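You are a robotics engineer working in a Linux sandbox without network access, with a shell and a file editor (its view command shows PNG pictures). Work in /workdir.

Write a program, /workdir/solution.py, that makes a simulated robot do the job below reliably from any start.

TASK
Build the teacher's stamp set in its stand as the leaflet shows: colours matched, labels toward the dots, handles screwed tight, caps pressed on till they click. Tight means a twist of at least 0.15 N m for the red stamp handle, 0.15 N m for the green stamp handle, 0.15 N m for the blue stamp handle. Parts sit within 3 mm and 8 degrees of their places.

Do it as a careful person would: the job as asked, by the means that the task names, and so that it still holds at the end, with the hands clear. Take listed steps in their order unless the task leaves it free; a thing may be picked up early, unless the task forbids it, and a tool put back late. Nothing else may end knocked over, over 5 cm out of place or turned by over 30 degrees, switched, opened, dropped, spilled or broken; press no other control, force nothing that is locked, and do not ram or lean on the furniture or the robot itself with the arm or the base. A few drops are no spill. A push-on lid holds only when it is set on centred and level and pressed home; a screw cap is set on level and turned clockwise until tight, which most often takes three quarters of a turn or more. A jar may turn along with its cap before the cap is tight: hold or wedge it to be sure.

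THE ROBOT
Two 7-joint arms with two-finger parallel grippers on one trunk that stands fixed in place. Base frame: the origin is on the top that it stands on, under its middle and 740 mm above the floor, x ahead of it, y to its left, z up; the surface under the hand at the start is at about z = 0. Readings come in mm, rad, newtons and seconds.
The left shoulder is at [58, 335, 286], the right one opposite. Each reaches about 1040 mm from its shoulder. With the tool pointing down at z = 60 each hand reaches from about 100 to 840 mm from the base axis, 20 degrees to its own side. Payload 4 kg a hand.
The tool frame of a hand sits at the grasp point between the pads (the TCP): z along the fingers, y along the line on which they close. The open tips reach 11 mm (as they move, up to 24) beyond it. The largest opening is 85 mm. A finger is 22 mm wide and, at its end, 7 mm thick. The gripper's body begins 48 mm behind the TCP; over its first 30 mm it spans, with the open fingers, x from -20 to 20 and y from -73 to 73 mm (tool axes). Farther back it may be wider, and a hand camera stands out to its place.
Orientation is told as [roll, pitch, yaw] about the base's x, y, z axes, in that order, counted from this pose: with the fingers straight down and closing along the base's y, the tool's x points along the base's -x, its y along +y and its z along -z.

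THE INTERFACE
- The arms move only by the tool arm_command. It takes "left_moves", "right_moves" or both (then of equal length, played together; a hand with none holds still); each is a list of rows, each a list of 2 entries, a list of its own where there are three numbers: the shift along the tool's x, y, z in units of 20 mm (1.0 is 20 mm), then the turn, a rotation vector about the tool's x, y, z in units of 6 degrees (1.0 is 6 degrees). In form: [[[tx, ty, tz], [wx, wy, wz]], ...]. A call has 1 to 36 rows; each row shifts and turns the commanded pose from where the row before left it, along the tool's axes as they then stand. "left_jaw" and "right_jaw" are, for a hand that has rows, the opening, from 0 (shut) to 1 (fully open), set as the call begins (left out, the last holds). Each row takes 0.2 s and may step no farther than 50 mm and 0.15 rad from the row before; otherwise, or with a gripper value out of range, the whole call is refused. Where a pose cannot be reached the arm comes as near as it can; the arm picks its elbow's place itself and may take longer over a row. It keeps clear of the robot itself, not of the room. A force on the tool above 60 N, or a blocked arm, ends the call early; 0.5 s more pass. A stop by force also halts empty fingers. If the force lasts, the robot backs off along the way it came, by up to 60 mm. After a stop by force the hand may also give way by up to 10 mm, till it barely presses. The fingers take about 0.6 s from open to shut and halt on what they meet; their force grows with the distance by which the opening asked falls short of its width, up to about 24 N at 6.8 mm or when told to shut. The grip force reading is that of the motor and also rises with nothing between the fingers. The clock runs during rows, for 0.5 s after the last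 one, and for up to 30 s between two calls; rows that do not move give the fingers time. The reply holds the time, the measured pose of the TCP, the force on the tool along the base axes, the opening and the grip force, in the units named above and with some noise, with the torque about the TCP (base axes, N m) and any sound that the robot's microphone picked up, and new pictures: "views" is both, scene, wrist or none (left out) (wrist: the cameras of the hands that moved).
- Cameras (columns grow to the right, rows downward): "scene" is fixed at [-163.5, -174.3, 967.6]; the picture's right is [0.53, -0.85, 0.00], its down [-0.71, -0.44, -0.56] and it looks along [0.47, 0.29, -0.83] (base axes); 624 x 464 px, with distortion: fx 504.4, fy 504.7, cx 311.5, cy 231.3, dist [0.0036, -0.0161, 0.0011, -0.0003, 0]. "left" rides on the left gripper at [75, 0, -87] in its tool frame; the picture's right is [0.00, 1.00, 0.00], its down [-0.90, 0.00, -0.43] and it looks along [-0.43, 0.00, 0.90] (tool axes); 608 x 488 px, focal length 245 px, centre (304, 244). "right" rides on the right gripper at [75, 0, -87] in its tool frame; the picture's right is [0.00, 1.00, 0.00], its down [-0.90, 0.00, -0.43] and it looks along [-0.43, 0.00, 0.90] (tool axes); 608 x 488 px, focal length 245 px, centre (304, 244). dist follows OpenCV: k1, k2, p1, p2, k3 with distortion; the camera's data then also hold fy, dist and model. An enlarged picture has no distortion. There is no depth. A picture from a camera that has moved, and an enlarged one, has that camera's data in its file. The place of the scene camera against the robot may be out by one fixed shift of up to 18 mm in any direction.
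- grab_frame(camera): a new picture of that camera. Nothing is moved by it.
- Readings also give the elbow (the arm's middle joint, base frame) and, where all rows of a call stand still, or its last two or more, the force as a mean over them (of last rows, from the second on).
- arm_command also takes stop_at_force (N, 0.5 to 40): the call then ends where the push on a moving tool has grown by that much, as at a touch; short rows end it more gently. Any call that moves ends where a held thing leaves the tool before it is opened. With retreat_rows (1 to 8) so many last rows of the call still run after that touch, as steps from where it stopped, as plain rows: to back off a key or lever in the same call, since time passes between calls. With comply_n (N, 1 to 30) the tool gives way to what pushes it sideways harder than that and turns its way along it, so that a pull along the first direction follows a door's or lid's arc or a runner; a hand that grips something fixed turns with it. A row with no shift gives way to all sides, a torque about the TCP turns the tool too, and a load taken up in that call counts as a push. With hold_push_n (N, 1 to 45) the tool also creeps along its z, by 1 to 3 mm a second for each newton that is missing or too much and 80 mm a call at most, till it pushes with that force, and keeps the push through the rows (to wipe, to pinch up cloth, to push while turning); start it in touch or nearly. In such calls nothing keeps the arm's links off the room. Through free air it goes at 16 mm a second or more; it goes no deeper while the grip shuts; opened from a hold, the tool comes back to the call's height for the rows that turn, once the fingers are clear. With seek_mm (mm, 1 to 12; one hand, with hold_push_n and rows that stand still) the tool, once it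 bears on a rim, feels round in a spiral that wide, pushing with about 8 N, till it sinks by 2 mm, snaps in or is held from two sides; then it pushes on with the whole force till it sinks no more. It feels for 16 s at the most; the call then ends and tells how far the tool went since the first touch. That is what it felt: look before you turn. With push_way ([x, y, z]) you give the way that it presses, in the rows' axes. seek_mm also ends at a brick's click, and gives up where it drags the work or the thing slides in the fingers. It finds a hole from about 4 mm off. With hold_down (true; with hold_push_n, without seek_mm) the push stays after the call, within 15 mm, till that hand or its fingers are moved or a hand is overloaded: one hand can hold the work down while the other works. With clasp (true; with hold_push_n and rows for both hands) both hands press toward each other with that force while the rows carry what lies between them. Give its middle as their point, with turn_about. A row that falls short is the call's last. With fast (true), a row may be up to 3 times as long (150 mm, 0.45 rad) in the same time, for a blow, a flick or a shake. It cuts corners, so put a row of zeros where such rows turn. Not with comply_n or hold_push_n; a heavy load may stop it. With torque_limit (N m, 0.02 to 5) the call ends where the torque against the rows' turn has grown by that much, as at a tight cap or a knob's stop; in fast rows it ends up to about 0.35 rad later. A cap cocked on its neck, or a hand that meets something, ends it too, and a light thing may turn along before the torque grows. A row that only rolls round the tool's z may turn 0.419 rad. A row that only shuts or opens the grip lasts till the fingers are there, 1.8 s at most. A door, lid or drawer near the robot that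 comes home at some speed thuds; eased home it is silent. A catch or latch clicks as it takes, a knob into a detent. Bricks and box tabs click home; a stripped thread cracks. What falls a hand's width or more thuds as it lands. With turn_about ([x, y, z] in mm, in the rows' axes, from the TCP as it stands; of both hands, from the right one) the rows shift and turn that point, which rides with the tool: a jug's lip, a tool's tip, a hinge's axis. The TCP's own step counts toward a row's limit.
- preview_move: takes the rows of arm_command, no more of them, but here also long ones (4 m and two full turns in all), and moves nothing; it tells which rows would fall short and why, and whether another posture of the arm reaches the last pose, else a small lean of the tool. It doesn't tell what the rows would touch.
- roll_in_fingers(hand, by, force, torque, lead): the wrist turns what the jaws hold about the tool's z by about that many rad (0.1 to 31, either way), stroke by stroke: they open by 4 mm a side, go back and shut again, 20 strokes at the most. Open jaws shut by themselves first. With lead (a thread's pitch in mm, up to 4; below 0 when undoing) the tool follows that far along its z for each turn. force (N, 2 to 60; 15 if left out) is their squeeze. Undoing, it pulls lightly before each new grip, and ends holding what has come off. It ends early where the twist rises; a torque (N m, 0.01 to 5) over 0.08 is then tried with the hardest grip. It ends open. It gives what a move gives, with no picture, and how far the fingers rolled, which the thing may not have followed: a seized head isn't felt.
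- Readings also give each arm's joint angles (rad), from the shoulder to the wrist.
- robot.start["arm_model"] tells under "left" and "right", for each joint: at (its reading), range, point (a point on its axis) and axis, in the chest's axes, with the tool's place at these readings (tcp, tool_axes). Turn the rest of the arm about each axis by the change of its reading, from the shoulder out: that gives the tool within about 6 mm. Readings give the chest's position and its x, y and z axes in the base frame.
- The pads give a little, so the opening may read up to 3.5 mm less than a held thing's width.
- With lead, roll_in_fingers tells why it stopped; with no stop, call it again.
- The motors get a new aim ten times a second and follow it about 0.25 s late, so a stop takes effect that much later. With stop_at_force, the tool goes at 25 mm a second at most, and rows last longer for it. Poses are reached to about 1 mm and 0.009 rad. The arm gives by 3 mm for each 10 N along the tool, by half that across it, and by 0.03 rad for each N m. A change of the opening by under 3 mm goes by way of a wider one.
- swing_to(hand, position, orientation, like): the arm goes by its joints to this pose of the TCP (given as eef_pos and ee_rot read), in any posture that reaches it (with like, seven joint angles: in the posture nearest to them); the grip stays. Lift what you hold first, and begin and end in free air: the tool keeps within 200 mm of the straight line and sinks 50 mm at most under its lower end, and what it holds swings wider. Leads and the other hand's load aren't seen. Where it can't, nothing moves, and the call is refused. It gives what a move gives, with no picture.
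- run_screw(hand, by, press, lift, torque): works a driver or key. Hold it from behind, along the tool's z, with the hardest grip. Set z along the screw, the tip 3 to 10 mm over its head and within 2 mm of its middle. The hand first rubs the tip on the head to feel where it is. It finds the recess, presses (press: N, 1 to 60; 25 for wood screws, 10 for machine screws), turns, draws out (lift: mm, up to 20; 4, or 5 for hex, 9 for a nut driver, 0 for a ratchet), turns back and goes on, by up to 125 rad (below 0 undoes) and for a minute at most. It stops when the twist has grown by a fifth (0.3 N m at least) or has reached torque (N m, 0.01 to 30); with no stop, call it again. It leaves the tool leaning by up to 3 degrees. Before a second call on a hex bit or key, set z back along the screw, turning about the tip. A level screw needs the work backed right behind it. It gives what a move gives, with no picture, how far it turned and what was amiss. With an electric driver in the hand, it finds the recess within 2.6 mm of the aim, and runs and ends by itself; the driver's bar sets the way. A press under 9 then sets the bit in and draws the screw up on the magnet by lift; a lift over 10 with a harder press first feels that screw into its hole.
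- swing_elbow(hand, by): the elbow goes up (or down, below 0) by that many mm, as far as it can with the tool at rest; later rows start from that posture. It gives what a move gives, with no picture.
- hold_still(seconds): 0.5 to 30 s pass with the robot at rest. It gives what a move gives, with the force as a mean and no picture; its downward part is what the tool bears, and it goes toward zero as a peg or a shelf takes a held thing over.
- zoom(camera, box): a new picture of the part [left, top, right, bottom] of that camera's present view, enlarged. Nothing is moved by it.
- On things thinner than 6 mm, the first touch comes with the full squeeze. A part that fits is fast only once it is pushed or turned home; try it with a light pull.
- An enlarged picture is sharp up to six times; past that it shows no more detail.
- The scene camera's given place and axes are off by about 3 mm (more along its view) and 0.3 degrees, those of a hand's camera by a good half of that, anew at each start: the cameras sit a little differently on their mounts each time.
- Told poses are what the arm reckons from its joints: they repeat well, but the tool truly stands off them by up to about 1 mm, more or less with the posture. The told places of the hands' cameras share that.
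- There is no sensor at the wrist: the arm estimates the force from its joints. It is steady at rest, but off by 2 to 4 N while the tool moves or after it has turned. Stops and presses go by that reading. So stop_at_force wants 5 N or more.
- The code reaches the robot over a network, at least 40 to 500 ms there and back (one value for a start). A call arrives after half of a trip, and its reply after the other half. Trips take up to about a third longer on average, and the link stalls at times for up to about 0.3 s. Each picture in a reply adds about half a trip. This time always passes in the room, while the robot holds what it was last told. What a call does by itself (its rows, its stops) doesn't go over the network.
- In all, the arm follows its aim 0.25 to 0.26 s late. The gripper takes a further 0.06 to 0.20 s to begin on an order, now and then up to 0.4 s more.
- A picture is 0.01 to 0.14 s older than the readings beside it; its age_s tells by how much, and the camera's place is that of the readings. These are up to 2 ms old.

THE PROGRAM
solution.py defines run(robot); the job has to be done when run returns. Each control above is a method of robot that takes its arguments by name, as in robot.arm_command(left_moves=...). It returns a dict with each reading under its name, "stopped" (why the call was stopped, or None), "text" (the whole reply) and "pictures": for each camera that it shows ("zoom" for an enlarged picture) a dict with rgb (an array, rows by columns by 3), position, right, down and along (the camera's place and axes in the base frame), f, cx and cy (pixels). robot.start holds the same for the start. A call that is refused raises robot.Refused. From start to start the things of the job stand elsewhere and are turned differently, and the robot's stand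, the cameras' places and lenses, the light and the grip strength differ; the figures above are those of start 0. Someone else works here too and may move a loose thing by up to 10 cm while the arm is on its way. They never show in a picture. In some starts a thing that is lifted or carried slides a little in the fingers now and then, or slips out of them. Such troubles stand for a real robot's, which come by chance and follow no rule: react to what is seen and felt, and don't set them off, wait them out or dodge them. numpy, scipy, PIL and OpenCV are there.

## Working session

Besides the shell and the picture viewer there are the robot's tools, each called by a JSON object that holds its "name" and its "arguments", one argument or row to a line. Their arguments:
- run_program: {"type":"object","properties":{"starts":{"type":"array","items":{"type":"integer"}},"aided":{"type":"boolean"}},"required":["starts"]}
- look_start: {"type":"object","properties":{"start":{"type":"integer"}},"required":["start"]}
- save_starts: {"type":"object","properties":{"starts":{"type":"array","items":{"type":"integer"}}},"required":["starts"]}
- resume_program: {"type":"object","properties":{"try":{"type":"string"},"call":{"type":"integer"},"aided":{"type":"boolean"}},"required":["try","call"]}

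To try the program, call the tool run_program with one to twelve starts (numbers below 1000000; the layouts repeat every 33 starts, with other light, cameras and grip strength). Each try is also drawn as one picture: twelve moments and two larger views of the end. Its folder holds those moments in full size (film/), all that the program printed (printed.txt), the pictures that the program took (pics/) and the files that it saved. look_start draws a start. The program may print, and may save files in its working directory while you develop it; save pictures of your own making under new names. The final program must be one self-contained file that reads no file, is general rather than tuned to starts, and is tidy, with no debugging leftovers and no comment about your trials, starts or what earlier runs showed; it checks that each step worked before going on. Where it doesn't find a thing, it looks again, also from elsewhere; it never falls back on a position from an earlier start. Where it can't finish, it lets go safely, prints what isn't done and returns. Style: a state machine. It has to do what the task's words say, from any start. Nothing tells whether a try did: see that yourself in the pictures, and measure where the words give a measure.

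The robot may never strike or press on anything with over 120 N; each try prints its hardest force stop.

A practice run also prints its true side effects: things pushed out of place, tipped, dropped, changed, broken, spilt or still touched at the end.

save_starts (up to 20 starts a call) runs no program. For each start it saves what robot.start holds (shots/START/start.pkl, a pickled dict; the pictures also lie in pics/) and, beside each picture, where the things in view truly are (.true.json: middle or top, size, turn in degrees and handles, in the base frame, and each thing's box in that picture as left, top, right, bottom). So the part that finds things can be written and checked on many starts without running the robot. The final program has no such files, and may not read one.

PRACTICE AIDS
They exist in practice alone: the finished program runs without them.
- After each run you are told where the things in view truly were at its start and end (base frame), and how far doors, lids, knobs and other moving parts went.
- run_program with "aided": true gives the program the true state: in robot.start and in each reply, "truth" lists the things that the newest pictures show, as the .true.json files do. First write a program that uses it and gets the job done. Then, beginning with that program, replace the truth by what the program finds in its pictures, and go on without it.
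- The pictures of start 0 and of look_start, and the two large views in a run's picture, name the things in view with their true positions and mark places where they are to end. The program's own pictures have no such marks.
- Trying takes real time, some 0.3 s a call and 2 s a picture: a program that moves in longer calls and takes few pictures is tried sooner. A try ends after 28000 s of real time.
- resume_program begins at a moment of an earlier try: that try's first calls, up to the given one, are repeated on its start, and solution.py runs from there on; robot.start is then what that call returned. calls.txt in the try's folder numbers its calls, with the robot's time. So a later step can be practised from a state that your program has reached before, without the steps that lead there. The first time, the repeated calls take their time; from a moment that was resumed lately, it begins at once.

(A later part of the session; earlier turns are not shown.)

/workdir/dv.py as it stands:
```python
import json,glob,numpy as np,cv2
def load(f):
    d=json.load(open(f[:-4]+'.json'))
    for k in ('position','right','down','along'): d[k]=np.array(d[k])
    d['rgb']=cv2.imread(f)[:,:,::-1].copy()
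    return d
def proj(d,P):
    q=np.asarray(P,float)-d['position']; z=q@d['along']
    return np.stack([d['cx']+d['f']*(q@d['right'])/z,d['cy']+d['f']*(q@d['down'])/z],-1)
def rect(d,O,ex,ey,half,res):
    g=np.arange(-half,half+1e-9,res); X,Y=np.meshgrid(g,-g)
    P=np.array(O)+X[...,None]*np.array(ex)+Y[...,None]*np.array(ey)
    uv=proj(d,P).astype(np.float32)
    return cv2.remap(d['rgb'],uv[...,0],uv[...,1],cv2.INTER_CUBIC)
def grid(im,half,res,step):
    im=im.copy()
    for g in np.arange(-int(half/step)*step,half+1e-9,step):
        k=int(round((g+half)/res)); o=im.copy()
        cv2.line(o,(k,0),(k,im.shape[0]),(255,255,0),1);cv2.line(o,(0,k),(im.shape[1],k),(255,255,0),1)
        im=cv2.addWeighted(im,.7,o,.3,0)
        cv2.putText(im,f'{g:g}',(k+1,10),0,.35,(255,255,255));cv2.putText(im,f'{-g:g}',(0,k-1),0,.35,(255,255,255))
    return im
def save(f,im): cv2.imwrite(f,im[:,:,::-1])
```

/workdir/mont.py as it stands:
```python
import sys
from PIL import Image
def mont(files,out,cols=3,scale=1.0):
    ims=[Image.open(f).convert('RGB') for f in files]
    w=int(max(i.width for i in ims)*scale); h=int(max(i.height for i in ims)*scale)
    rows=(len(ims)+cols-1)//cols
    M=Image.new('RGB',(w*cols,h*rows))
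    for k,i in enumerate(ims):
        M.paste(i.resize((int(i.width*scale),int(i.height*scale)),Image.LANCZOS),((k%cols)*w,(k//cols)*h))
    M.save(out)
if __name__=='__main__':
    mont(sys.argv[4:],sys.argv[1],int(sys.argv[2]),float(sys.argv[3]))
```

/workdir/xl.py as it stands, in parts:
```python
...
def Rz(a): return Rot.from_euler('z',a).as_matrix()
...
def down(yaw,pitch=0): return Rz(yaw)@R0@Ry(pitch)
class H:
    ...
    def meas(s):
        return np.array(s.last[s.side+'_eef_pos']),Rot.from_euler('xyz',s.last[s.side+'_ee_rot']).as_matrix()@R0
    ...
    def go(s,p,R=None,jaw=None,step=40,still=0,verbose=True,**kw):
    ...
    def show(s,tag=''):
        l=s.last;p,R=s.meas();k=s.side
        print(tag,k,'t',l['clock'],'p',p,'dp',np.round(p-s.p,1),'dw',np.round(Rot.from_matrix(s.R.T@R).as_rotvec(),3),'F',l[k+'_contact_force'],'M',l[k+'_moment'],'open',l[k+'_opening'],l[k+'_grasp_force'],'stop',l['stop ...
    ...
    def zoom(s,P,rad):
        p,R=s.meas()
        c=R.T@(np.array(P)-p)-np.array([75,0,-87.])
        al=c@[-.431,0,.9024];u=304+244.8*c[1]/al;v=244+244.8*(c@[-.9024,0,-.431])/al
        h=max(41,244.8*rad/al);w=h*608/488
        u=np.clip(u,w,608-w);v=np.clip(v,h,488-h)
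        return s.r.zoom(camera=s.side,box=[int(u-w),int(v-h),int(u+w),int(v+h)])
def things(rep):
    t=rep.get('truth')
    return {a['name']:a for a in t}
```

View /workdir/v/a.png

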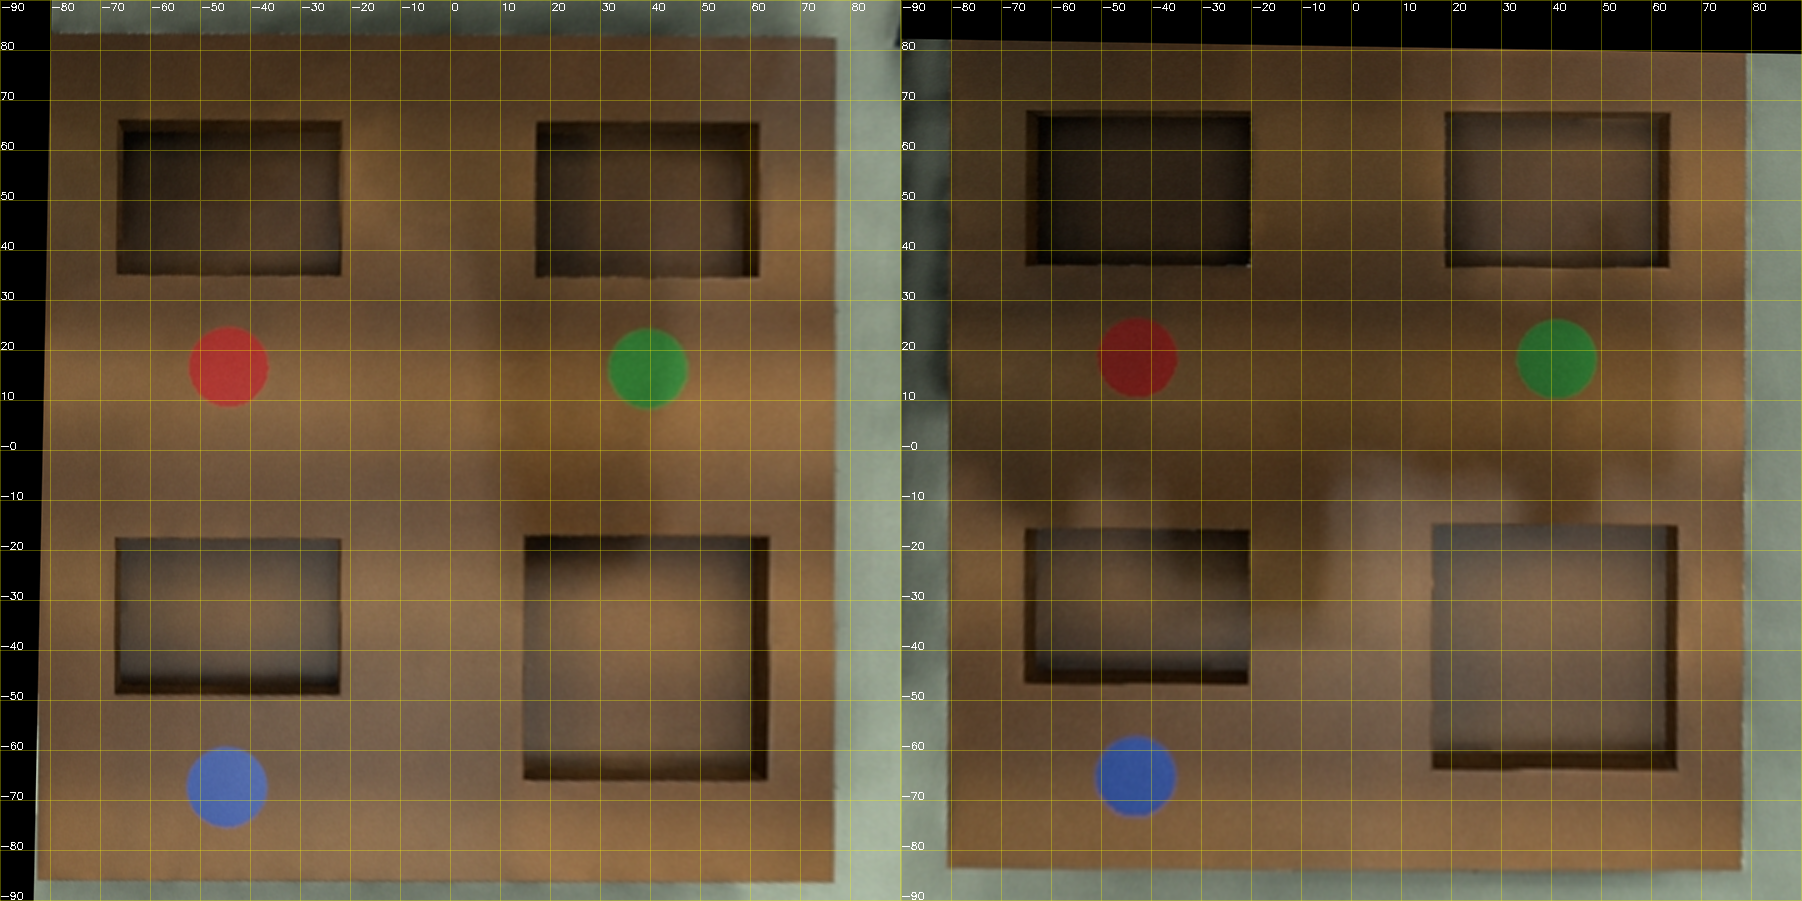

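{"name": "run_program", "arguments": {
  "starts": [5],
  "aided": true
}}

```text
start 5: the program ran to its end; ended at 156 s after 72 calls; force stops 0; side effects: none; picture: runs/005_start5/film.png
truly, at the start (base frame, mm): stamp stand middle [415.0, 7.0, 15.0], turned 1.0 degrees; red stamp die middle [770.0, 229.0, 21.0], turned -89.0 degrees; red stamp mount middle [581.0, -78.0, 10.0], turned -36.0 degrees; green stamp die middle [562.0, 42.0, 21.0], turned 111.0 degrees; green stamp mount middle [669.0, -149.0, 10.0], turned -70.0 degrees; blue stamp die middle [666.0, 18.0, 25.0], turned 27.0 degrees; blue stamp mount middle [548.0, 124.0, 10.0], turned -104.0 degrees; small ink pad middle [91.0, 232.0, 11.0], turned -22.0 degrees; red stamp handle middle [278.0, 51.0, 34.0], turned -23.0 degrees; red picture cap middle [221.0, 77.0, 14.0], turned 149.0 degrees; green stamp handle middle [264.0, -4.0, 34.0], turned -31.0 degrees; green picture cap middle [255.0, -116.0, 6.0], turned -123.0 degrees; blue stamp handle middle [87.0, -5.0, 16.0], turned 89.0 degrees; blue picture cap middle [189.0, -116.0, 6.0], turned -76.0 degrees; stamp set leaflet middle [469.0, 291.0, 133.0], turned 0.0 degrees; handle board middle [211.0, 38.0, 10.0], turned -1.0 degrees
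truly, at the end (base frame, mm): stamp stand middle [415.0, 7.0, 15.0], turned 1.0 degrees; red stamp die middle [770.0, 229.0, 21.0], turned -89.0 degrees; red stamp mount middle [582.0, -77.0, 10.0], turned -36.0 degrees; green stamp die middle [562.0, 43.0, 21.0], turned 111.0 degrees; green stamp mount middle [669.0, -149.0, 10.0], turned -70.0 degrees; blue stamp die middle [666.0, 18.0, 25.0], turned 27.0 degrees; blue stamp mount middle [548.0, 124.0, 10.0], turned -104.0 degrees; small ink pad middle [91.0, 232.0, 11.0], turned -22.0 degrees; red stamp handle middle [278.0, 51.0, 34.0], turned -23.0 degrees; red picture cap middle [221.0, 77.0, 14.0], turned 149.0 degrees; green stamp handle middle [264.0, -4.0, 34.0], turned -31.0 degrees; green picture cap middle [256.0, -115.0, 6.0], turned -123.0 degrees; blue stamp handle middle [87.0, -5.0, 16.0], turned 89.0 degrees; blue picture cap middle [189.0, -116.0, 6.0], turned -76.0 degrees; handle board middle [211.0, 38.0, 10.0], turned -1.0 degrees; stamp set leaflet middle [469.0, 291.0, 133.0], turned 0.0 degrees
0 35.2 stop None {}
go right t 153.1 p [ 255.2 -116.1   25.5] dp [ 0.2 -0.1 -1.5] dw [ 0.002 -0.003 -0.004] F [-0.5, -0.7, 0.5] M [-0.07, -0.05, -0.03] open 26.0 35.0 stop None {}
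go right t 154.8 p [ 255.3 -116.1   25.4] dp [ 0.3 -0.1 -1.6] dw [ 0.002 -0.003 -0.002] F [-0.5, -0.8, 0.6] M [-0.05, -0.04, 0.0] open 46.1 0.0 stop None {}
go right t 156.0 p [ 256.1 -115.8  128.4] dp [ 1.1  0.2 -1.6] dw [-0.    -0.005 -0.004] F [-0.5, -1.5, 0.2] M [0.11, 0.09, -0.09] open 46.1 0.1 stop None {}
```

```bash
cd /workdir; cut -c1-170 runs/005_start5/printed.txt | head -34; python3 mont.py v/a.png 3 1 $(ls runs/005_start5/pics/*zoom.png)
```

```text
go right t 2.4 p [561.9  42.7 129.2] dp [-0.1  0.7 -0.8] dw [ 0.005  0.002 -0.   ] F [0.9, -1.3, 1.4] M [-0.01, 0.18, 0.0] open 50.4 0.1 stop None {}
go right t 4.6 p [562.4  42.9  24.1] dp [0.4 0.9 0.1] dw [ 0.002  0.002 -0.003] F [1.6, -1.0, 0.8] M [-0.09, 0.12, -0.08] open 50.4 0.0 stop None {}
go right t 6.4 p [562.4  42.8  24.1] dp [0.4 0.8 0.1] dw [ 0.002  0.004 -0.003] F [1.9, -1.4, 1.3] M [-0.01, 0.17, -0.07] open 30.0 35.1 stop None {}
go right t 7.6 p [561.8  41.7 130.7] dp [-0.2 -0.3  0.7] dw [ 0.002  0.002 -0.003] F [2.2, -0.5, -0.3] M [-0.03, 0.44, -0.03] open 30.0 35.0 stop None {}
go right t 10.3 p [330.  -40.8 329. ] dp [ 0.  -0.8 -1. ] dw [-0.002 -0.004 -0.002] F [0.4, -1.6, -0.1] M [0.28, 0.13, -0.05] open 30.0 34.8 stop None {}
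go right t 15.6 p [329.2 -39.8 329.9] dp [-0.8  0.2 -0.1] dw [0.002 0.    0.006] F [0.2, -3.5, -1.7] M [0.43, -0.03, 0.05] open 30.0 34.6 stop None {}
go left t 19.0 p [404.6 148.3 330. ] dp [-0.4  0.3  0. ] dw [ 0.002 -0.002  0.   ] F [-1.5, 5.5, 0.8] M [0.21, 0.08, 0.29] open 85.3 0.0 stop None {}
go left t 22.7 p [379.6 200.2 480.3] dp [-0.4  0.2  0.3] dw [ 0.     0.    -0.002] F [-0.4, 3.1, -1.1] M [-0.3, -0.01, 0.03] open 85.3 0.2 stop None {}
go left t 24.9 p [330.  -22.  479.7] dp [ 0.   0.  -0.3] dw [ 0.     0.    -0.002] F [-0.8, 5.3, -2.6] M [-0.54, -0.02, 0.06] open 85.3 0.1 stop None {}
go left t 28.7 p [400.2 250.1 450.5] dp [0.2 0.1 0.5] dw [ 0.007 -0.    -0.002] F [0.5, 0.4, -2.4] M [-0.07, -0.05, 0.05] open 85.3 0.0 stop None {}
go right t 31.7 p [329.2 -40.  330.2] dp [-0.8  0.   0.2] dw [0.002 0.    0.   ] F [-0.7, 0.2, -0.5] M [-0.06, -0.02, -0.09] open 30.0 35.3 stop None {}
go right t 34.8 p [561.8  42.1 130.3] dp [-0.2  0.1  0.3] dw [ 0.     0.002 -0.   ] F [1.8, -0.2, 0.7] M [-0.14, 0.36, -0.05] open 30.0 35.2 stop None {}
go right t 37.0 p [562.2  42.6  28. ] dp [0.2 0.6 4. ] dw [-0.002  0.002 -0.   ] F [1.0, -2.5, 8.3] M [0.04, 0.41, 0.02] open 30.0 34.8 stop None {}
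go right t 40.0 p [562.1  42.6  27. ] dp [0.1 0.6 3. ] dw [ 0.     0.002 -0.   ] F [1.0, -1.8, 1.2] M [0.09, 0.25, 0.04] open 50.0 0.0 stop None {}
go right t 41.1 p [562.4  42.3 129.6] dp [ 0.4  0.3 -0.4] dw [-0.002  0.002 -0.   ] F [1.9, -2.9, 0.0] M [0.27, 0.33, -0.07] open 49.6 0.0 stop None {}
go right t 42.9 p [581.3 -77.5 130.3] dp [0.3 0.5 0.3] dw [-0.    -0.002 -0.001] F [1.1, -1.9, 1.5] M [0.05, 0.23, -0.07] open 58.0 0.1 stop None {}
go right t 45.1 p [580.9 -77.1  26. ] dp [-0.1  0.9 -1. ] dw [ 0.002 -0.002 -0.001] F [0.0, -1.7, 0.0] M [0.14, 0.0, 0.04] open 58.0 0.2 stop None {}
go right t 46.9 p [581.  -77.1  26.1] dp [ 0.   0.9 -0.9] dw [-0.    -0.002 -0.001] F [0.1, -1.9, 0.5] M [0.16, -0.01, -0.02] open 37.9 34.5 stop None {}
go right t 48.0 p [580.7 -78.2 130.2] dp [-0.3 -0.2  0.2] dw [-0.    -0.002 -0.   ] F [0.1, -1.4, -1.0] M [0.07, 0.19, 0.01] open 37.9 34.3 stop None {}
go right t 50.6 p [329.7 -40.4 328.1] dp [-0.3 -0.4 -1.9] dw [ 0.002 -0.005 -0.004] F [0.6, -1.0, -1.3] M [-0.02, 0.06, -0.1] open 37.9 34.9 stop None {}
go right t 54.0 p [329.7 -40.3 328.2] dp [-0.3 -0.3 -1.8] dw [-0.005  0.002  0.   ] F [0.6, -2.4, -2.1] M [0.55, 0.06, 0.2] open 37.9 35.0 stop None {}
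go left t 57.4 p [405.2 148.  329.9] dp [ 0.2  0.  -0.1] dw [0.003 0.002 0.002] F [-2.6, 2.8, -0.4] M [0.01, 0.11, 0.35] open 85.3 0.0 stop None {}
go left t 61.1 p [380.  200.  480.5] dp [0.  0.  0.5] dw [ 0.002 -0.005 -0.002] F [0.5, 4.8, -0.7] M [-0.53, -0.1, -0.03] open 85.3 0.1 stop None {}
go left t 63.3 p [330.4 -21.9 480.3] dp [0.4 0.1 0.3] dw [ 0.002 -0.002 -0.004] F [0.6, 3.6, -1.4] M [-0.47, 0.05, 0.04] open 85.3 0.2 stop None {}
go left t 66.9 p [399.9 250.2 450.2] dp [-0.1  0.2  0.2] dw [ 0.005 -0.002  0.   ] F [0.2, 0.9, -0.4] M [-0.13, 0.0, 0.05] open 85.3 0.0 stop None {}
go right t 69.9 p [330.  -40.  329.3] dp [ 0.   0.  -0.7] dw [-0.    -0.009 -0.003] F [-0.4, 0.0, 0.2] M [-0.02, -0.07, -0.08] open 37.9 34.9 stop None {}
go right t 73.1 p [581.4 -77.5 129.7] dp [ 0.4  0.5 -0.3] dw [-0.002 -0.002 -0.001] F [-0.3, 0.3, 0.2] M [-0.26, 0.02, 0.06] open 37.9 34.7 stop None {}
go right t 75.3 p [581.  -77.4  26.8] dp [ 0.   0.6 -0.2] dw [-0.002 -0.002 -0.001] F [0.4, -2.2, 1.3] M [0.18, -0.01, -0.01] open 37.9 35.1 stop None {}
go right t 77.1 p [581.  -77.4  26.9] dp [ 0.   0.6 -0.1] dw [-0.002 -0.002 -0.001] F [1.4, -1.8, 1.3] M [0.11, 0.11, -0.02] open 58.4 0.0 stop None {}
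go right t 79.0 p [581.4 -77.1 128.3] dp [ 0.4  0.9 -1.7] dw [-0.002 -0.002 -0.001] F [0.3, -1.0, 1.0] M [0.0, 0.1, 0.01] open 58.4 0.1 stop None {}
go right t 82.3 p [264.4  -3.8 128.5] dp [ 0.4  0.2 -1.5] dw [-0.002  0.004 -0.001] F [1.5, -1.0, 0.3] M [-0.08, 0.22, -0.07] open 49.1 0.1 stop None {}
go right t 84.8 p [264.7  -3.4  55.6] dp [ 0.7  0.6 -1.4] dw [-0.002  0.004 -0.001] F [0.9, -1.9, 1.0] M [0.03, 0.09, 0.03] open 49.1 0.0 stop None {}
go right t 86.8 p [264.1  -3.9  55.5] dp [ 0.1  0.1 -1.5] dw [-0.002  0.004 -0.001] F [1.5, -1.6, 1.1] M [-0.01, 0.28, 0.02] open 28.8 34.8 stop None {}
go right t 87.8 p [264.   -4.2 128.6] dp [ 0.  -0.2 -1.4] dw [-0.002  0.005 -0.001] F [1.7, -1.5, -0.1] M [0.13, 0.24, 0.0] open 28.8 34.6 stop None {}
```

View /workdir/v/a.png

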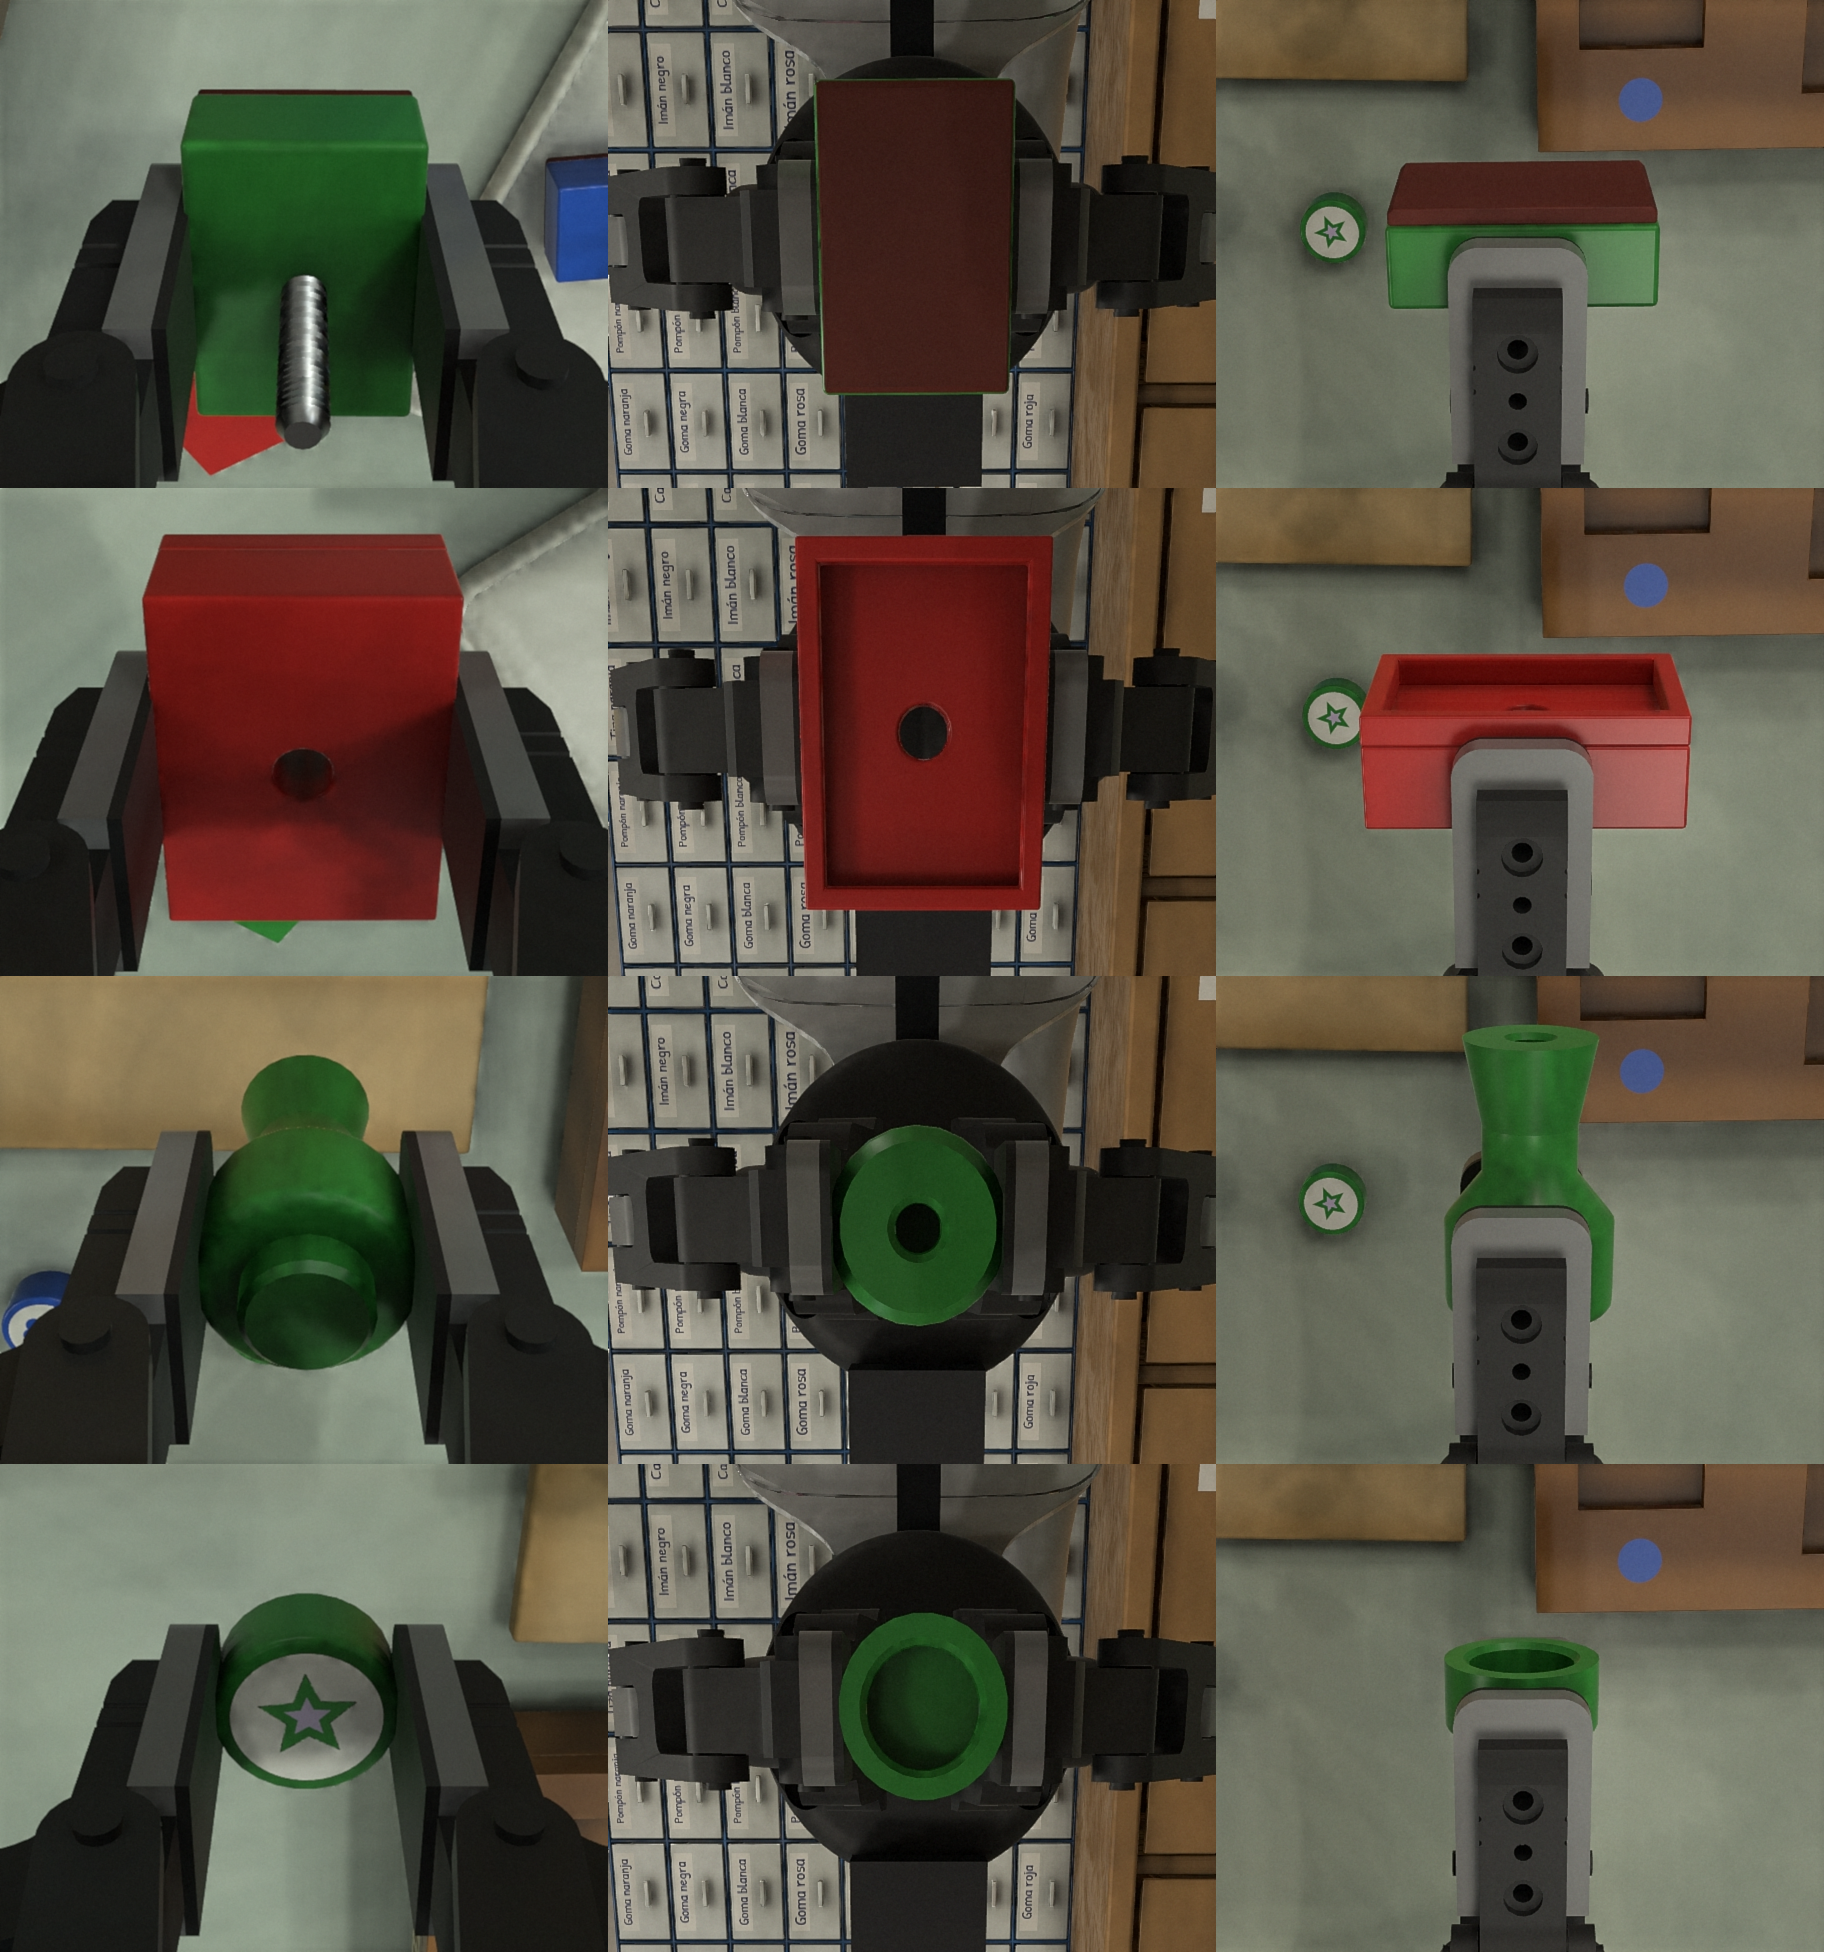

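```bash
cd /workdir; python3 -c "
from dv import *
fs=sorted(glob.glob('runs/005_start5/pics/*zoom.png'))
ims=[]
for k,zz in ((2,15),(5,19),(8,0),(11,0)):
    ims.append(grid(rect(load(fs[k]),[330,-40+20,330+zz],[1,0,0],[0,1,0],30,.0667),30,.0667,5))
save('v/a.png',np.vstack([np.hstack(ims[:2]),np.hstack(ims[2:])]))
"; sed -n '35,70p' runs/005_start5/printed.txt | cut -c1-120 | grep -n "open 2[68]" | head -20 | cut -c1-100
```

```text
(no output)
```

View /workdir/v/a.png

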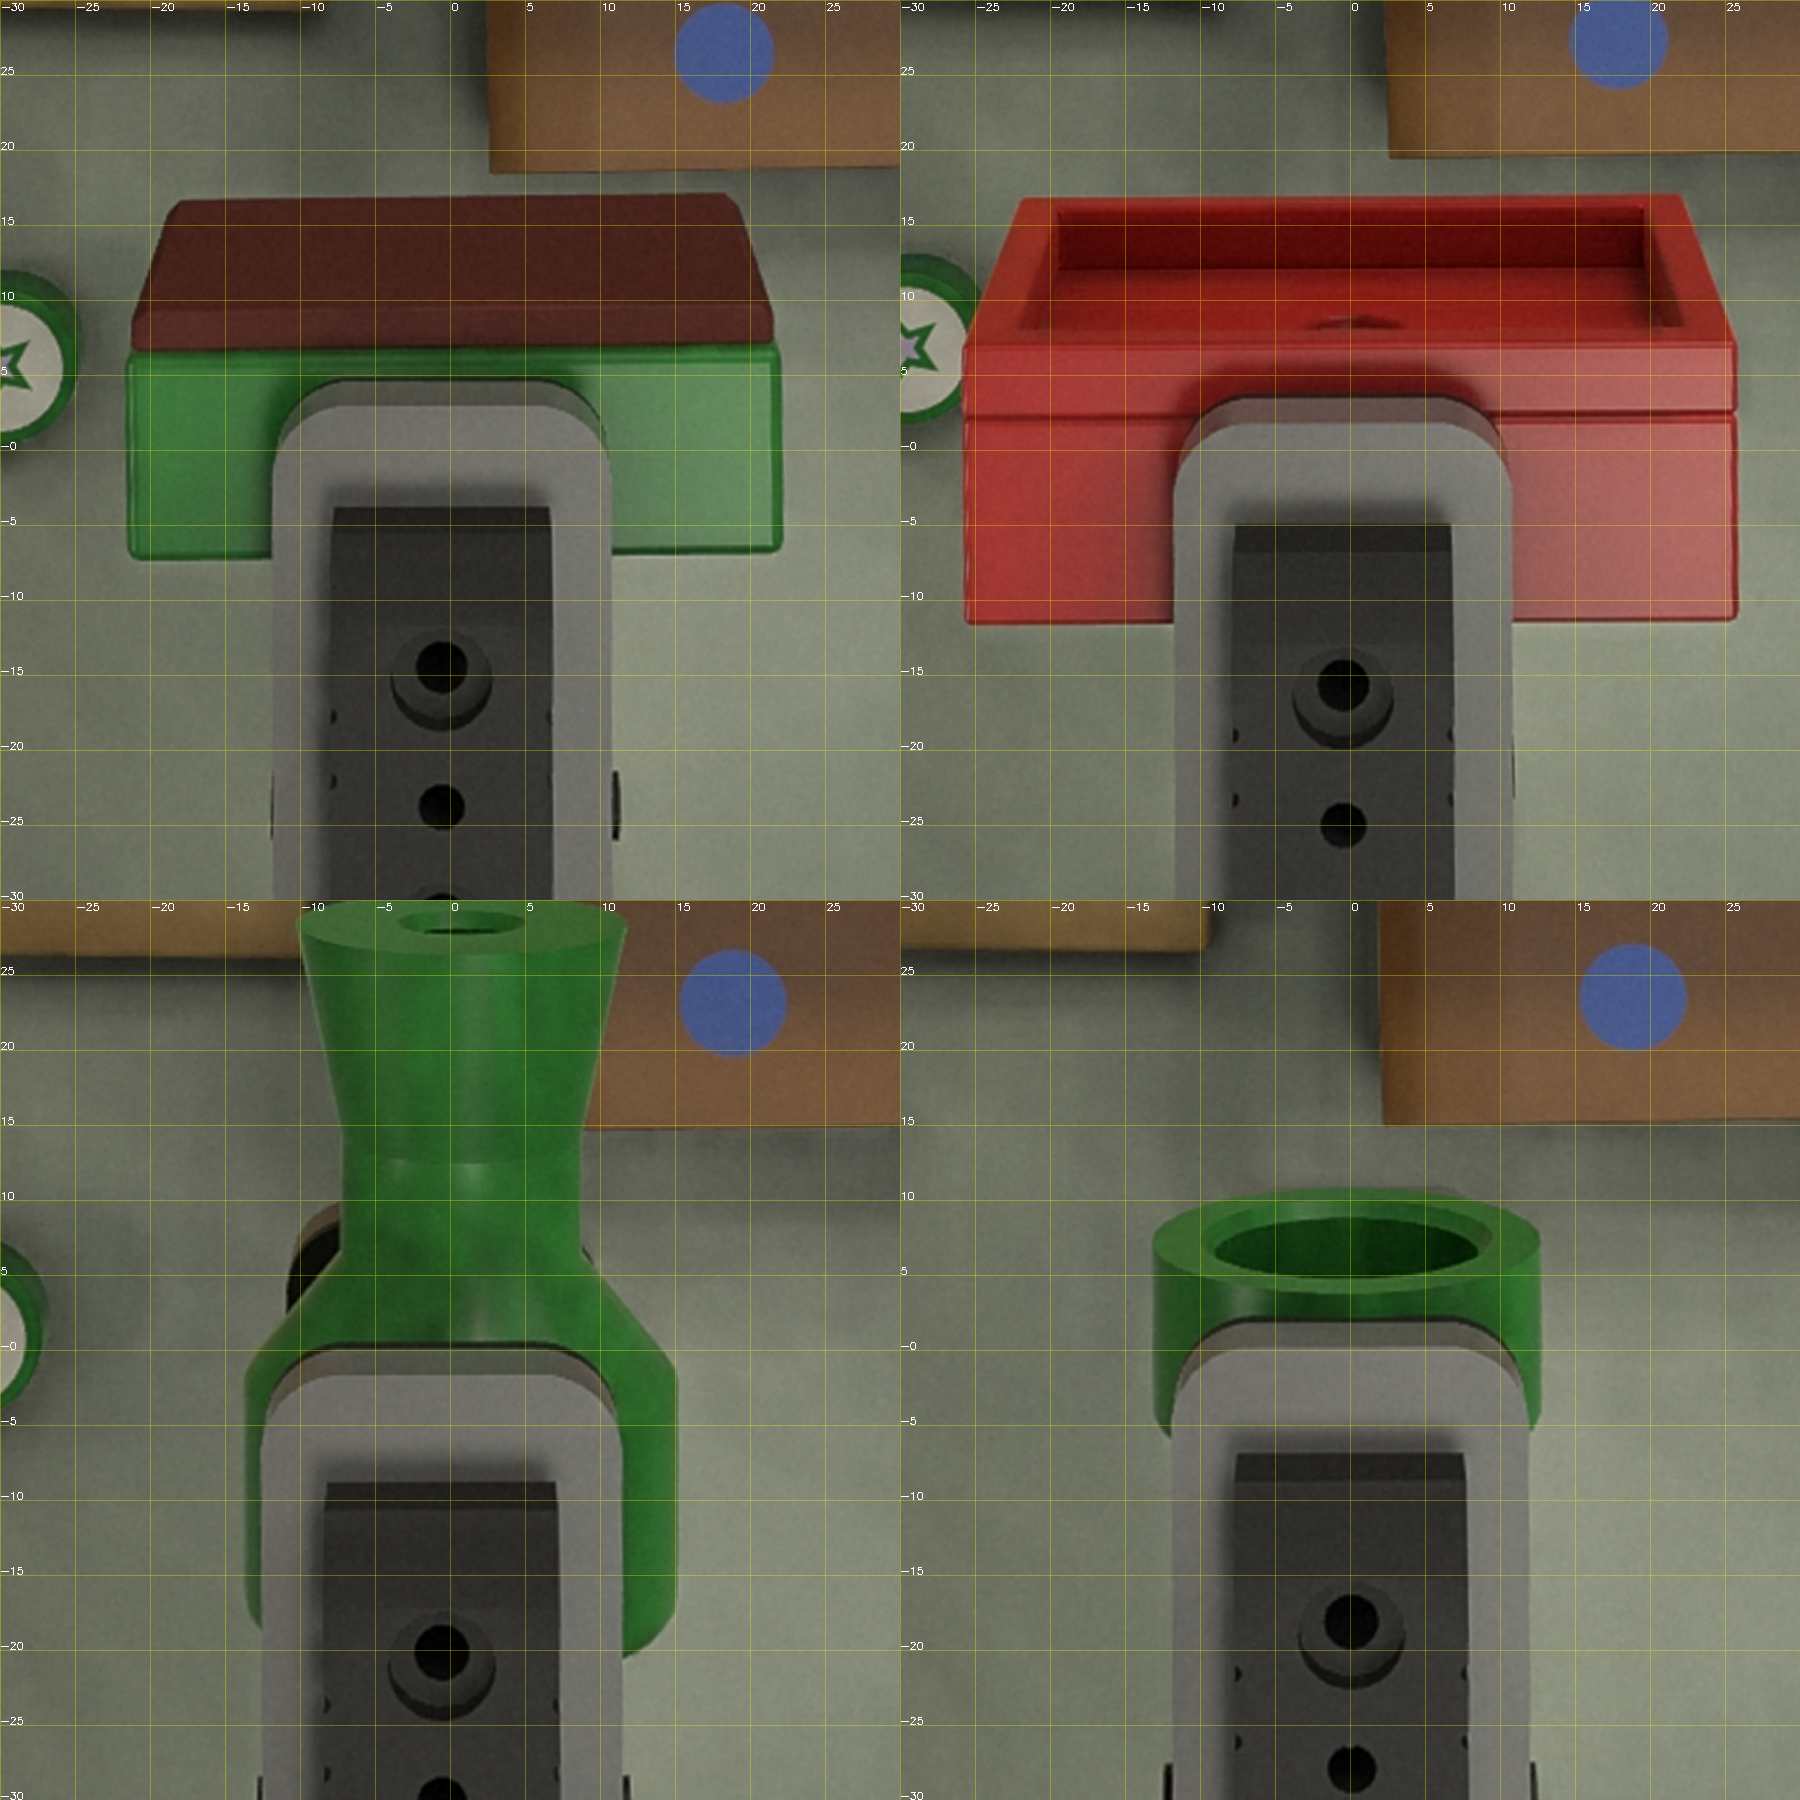

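```bash
cd /workdir
cat > solution.py <<'E'
import sys; sys.path.insert(0,'/workdir')
from xl import *
def run(robot):
    sys.stdout=open('log.txt','w',buffering=1)
    T=things(robot.start)
    h=H(robot,'right')
    S=T['stamp stand']; sy=np.radians(S['yaw'])
    def tr(n):
        t=things(h.last).get(n); print('   TRUE',t and (t['name'],t['centre'],t['yaw'],t['tilt'],t['foot_top_z']))
    def extra():
        print('   TEXT',[l for l in h.last['text'].split('\n') if not l.startswith(('left_','right_','chest','clock'))])
    def pick(n,z,w,yaw=None):
        t=T[n]; P=np.array(t['centre'])
        if yaw is None: yaw=np.radians(t['yaw']); yaw=(yaw+np.pi/2+.8)%np.pi-np.pi/2-.8
        R=down(yaw)
        h.go([P[0],P[1],170],R,jaw=(w+20)/85)
        h.go([P[0],P[1],z],R,step=20,still=1)
        h.go(h.p,jaw=0,still=3)
        h.go([P[0],P[1],170],R,views='wrist')
    Q=np.array(S['centre'])+Rz(sy)@[42,53,0]
    def put(n,z,F,seek=3):
        h.go([Q[0],Q[1],170],down(sy))
        h.go([Q[0],Q[1],z],step=20); tr(n)
        h.zoom([Q[0],Q[1],z-25],40)
        h.go([Q[0],Q[1],z-40],stop_at_force=6,step=3); extra(); tr(n)
        h.go(h.p,still=4,hold_push_n=F,seek_mm=seek); extra(); tr(n)
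        h.p,h.R=h.meas()
        h.zoom([Q[0],Q[1],h.p[2]-25],40)
    def rel(w):
        h.go(h.p,jaw=(w+10)/85,still=2)
        h.go([Q[0],Q[1],170]); h.zoom([Q[0],Q[1],60],45)
    n='green stamp die'; pick(n,34,30); put(n,34+30+5,10); rel(30); tr(n)
    n='green stamp mount'; pick(n,28,38); put(n,28+63+5,10); rel(38); tr(n)
    n='green stamp handle'; pick(n,8+52,29,-1.57); put(n,52+63+5,8)
    for k in range(12):
        h.go(h.p,down(sy-0.4*(k+1)),hold_push_n=5,torque_limit=.25); extra(); tr(n)
        h.p=h.meas()[0]
        if h.last['stopped']: break
    for k in range(4):
        h.last=robot.roll_in_fingers(hand='right',by=12,force=20,torque=.25,lead=1.5); h.show('roll'); extra(); tr(n)
        if 'twist' in h.last['text'] : break
    h.p,h.R=h.meas(); rel(29); tr(n)
E
```

```text
(no output)
```

{"name": "run_program", "arguments": {
  "starts": [5],
  "aided": true
}}

```text
start 5: the program ran to its end; ended at 171 s after 53 calls; force stops 0; side effects: none; picture: runs/006_start5/film.png
truly, at the start (base frame, mm): stamp stand middle [415.0, 7.0, 15.0], turned 1.0 degrees; red stamp die middle [770.0, 229.0, 21.0], turned -89.0 degrees; red stamp mount middle [581.0, -78.0, 10.0], turned -36.0 degrees; green stamp die middle [562.0, 42.0, 21.0], turned 111.0 degrees; green stamp mount middle [669.0, -149.0, 10.0], turned -70.0 degrees; blue stamp die middle [666.0, 18.0, 25.0], turned 27.0 degrees; blue stamp mount middle [548.0, 124.0, 10.0], turned -104.0 degrees; small ink pad middle [91.0, 232.0, 11.0], turned -22.0 degrees; red stamp handle middle [278.0, 51.0, 34.0], turned -23.0 degrees; red picture cap middle [221.0, 77.0, 14.0], turned 149.0 degrees; green stamp handle middle [264.0, -4.0, 34.0], turned -31.0 degrees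; green picture cap middle [255.0, -116.0, 6.0], turned -123.0 degrees; blue stamp handle middle [87.0, -5.0, 16.0], turned 89.0 degrees; blue picture cap middle [189.0, -116.0, 6.0], turned -76.0 degrees; stamp set leaflet middle [469.0, 291.0, 133.0], turned 0.0 degrees; handle board middle [211.0, 38.0, 10.0], turned -1.0 degrees
truly, at the end (base frame, mm): stamp stand middle [415.0, 7.0, 15.0], turned 1.0 degrees; red stamp die middle [770.0, 229.0, 21.0], turned -89.0 degrees; red stamp mount middle [581.0, -78.0, 10.0], turned -36.0 degrees; green stamp die middle [456.0, 59.0, 43.0], turned -179.0 degrees; green stamp mount middle [455.0, 60.0, 43.0], turned 1.0 degrees; blue stamp die middle [666.0, 18.0, 25.0], turned 27.0 degrees; blue stamp mount middle [548.0, 124.0, 10.0], turned -104.0 degrees; small ink pad middle [91.0, 232.0, 11.0], turned -22.0 degrees; red stamp handle middle [278.0, 51.0, 34.0], turned -23.0 degrees; red picture cap middle [221.0, 77.0, 14.0], turned 149.0 degrees; green stamp handle middle [456.0, 59.0, 79.0], turned 35.0 degrees; green picture cap middle [255.0, -116.0, 6.0], turned -123.0 degrees; blue stamp handle middle [87.0, -5.0, 16.0], turned 89.0 degrees; blue picture cap middle [189.0, -116.0, 6.0], turned -76.0 degrees; stamp set leaflet middle [469.0, 291.0, 133.0], turned 0.0 degrees; handle board middle [211.0, 38.0, 10.0], turned -1.0 degrees
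```

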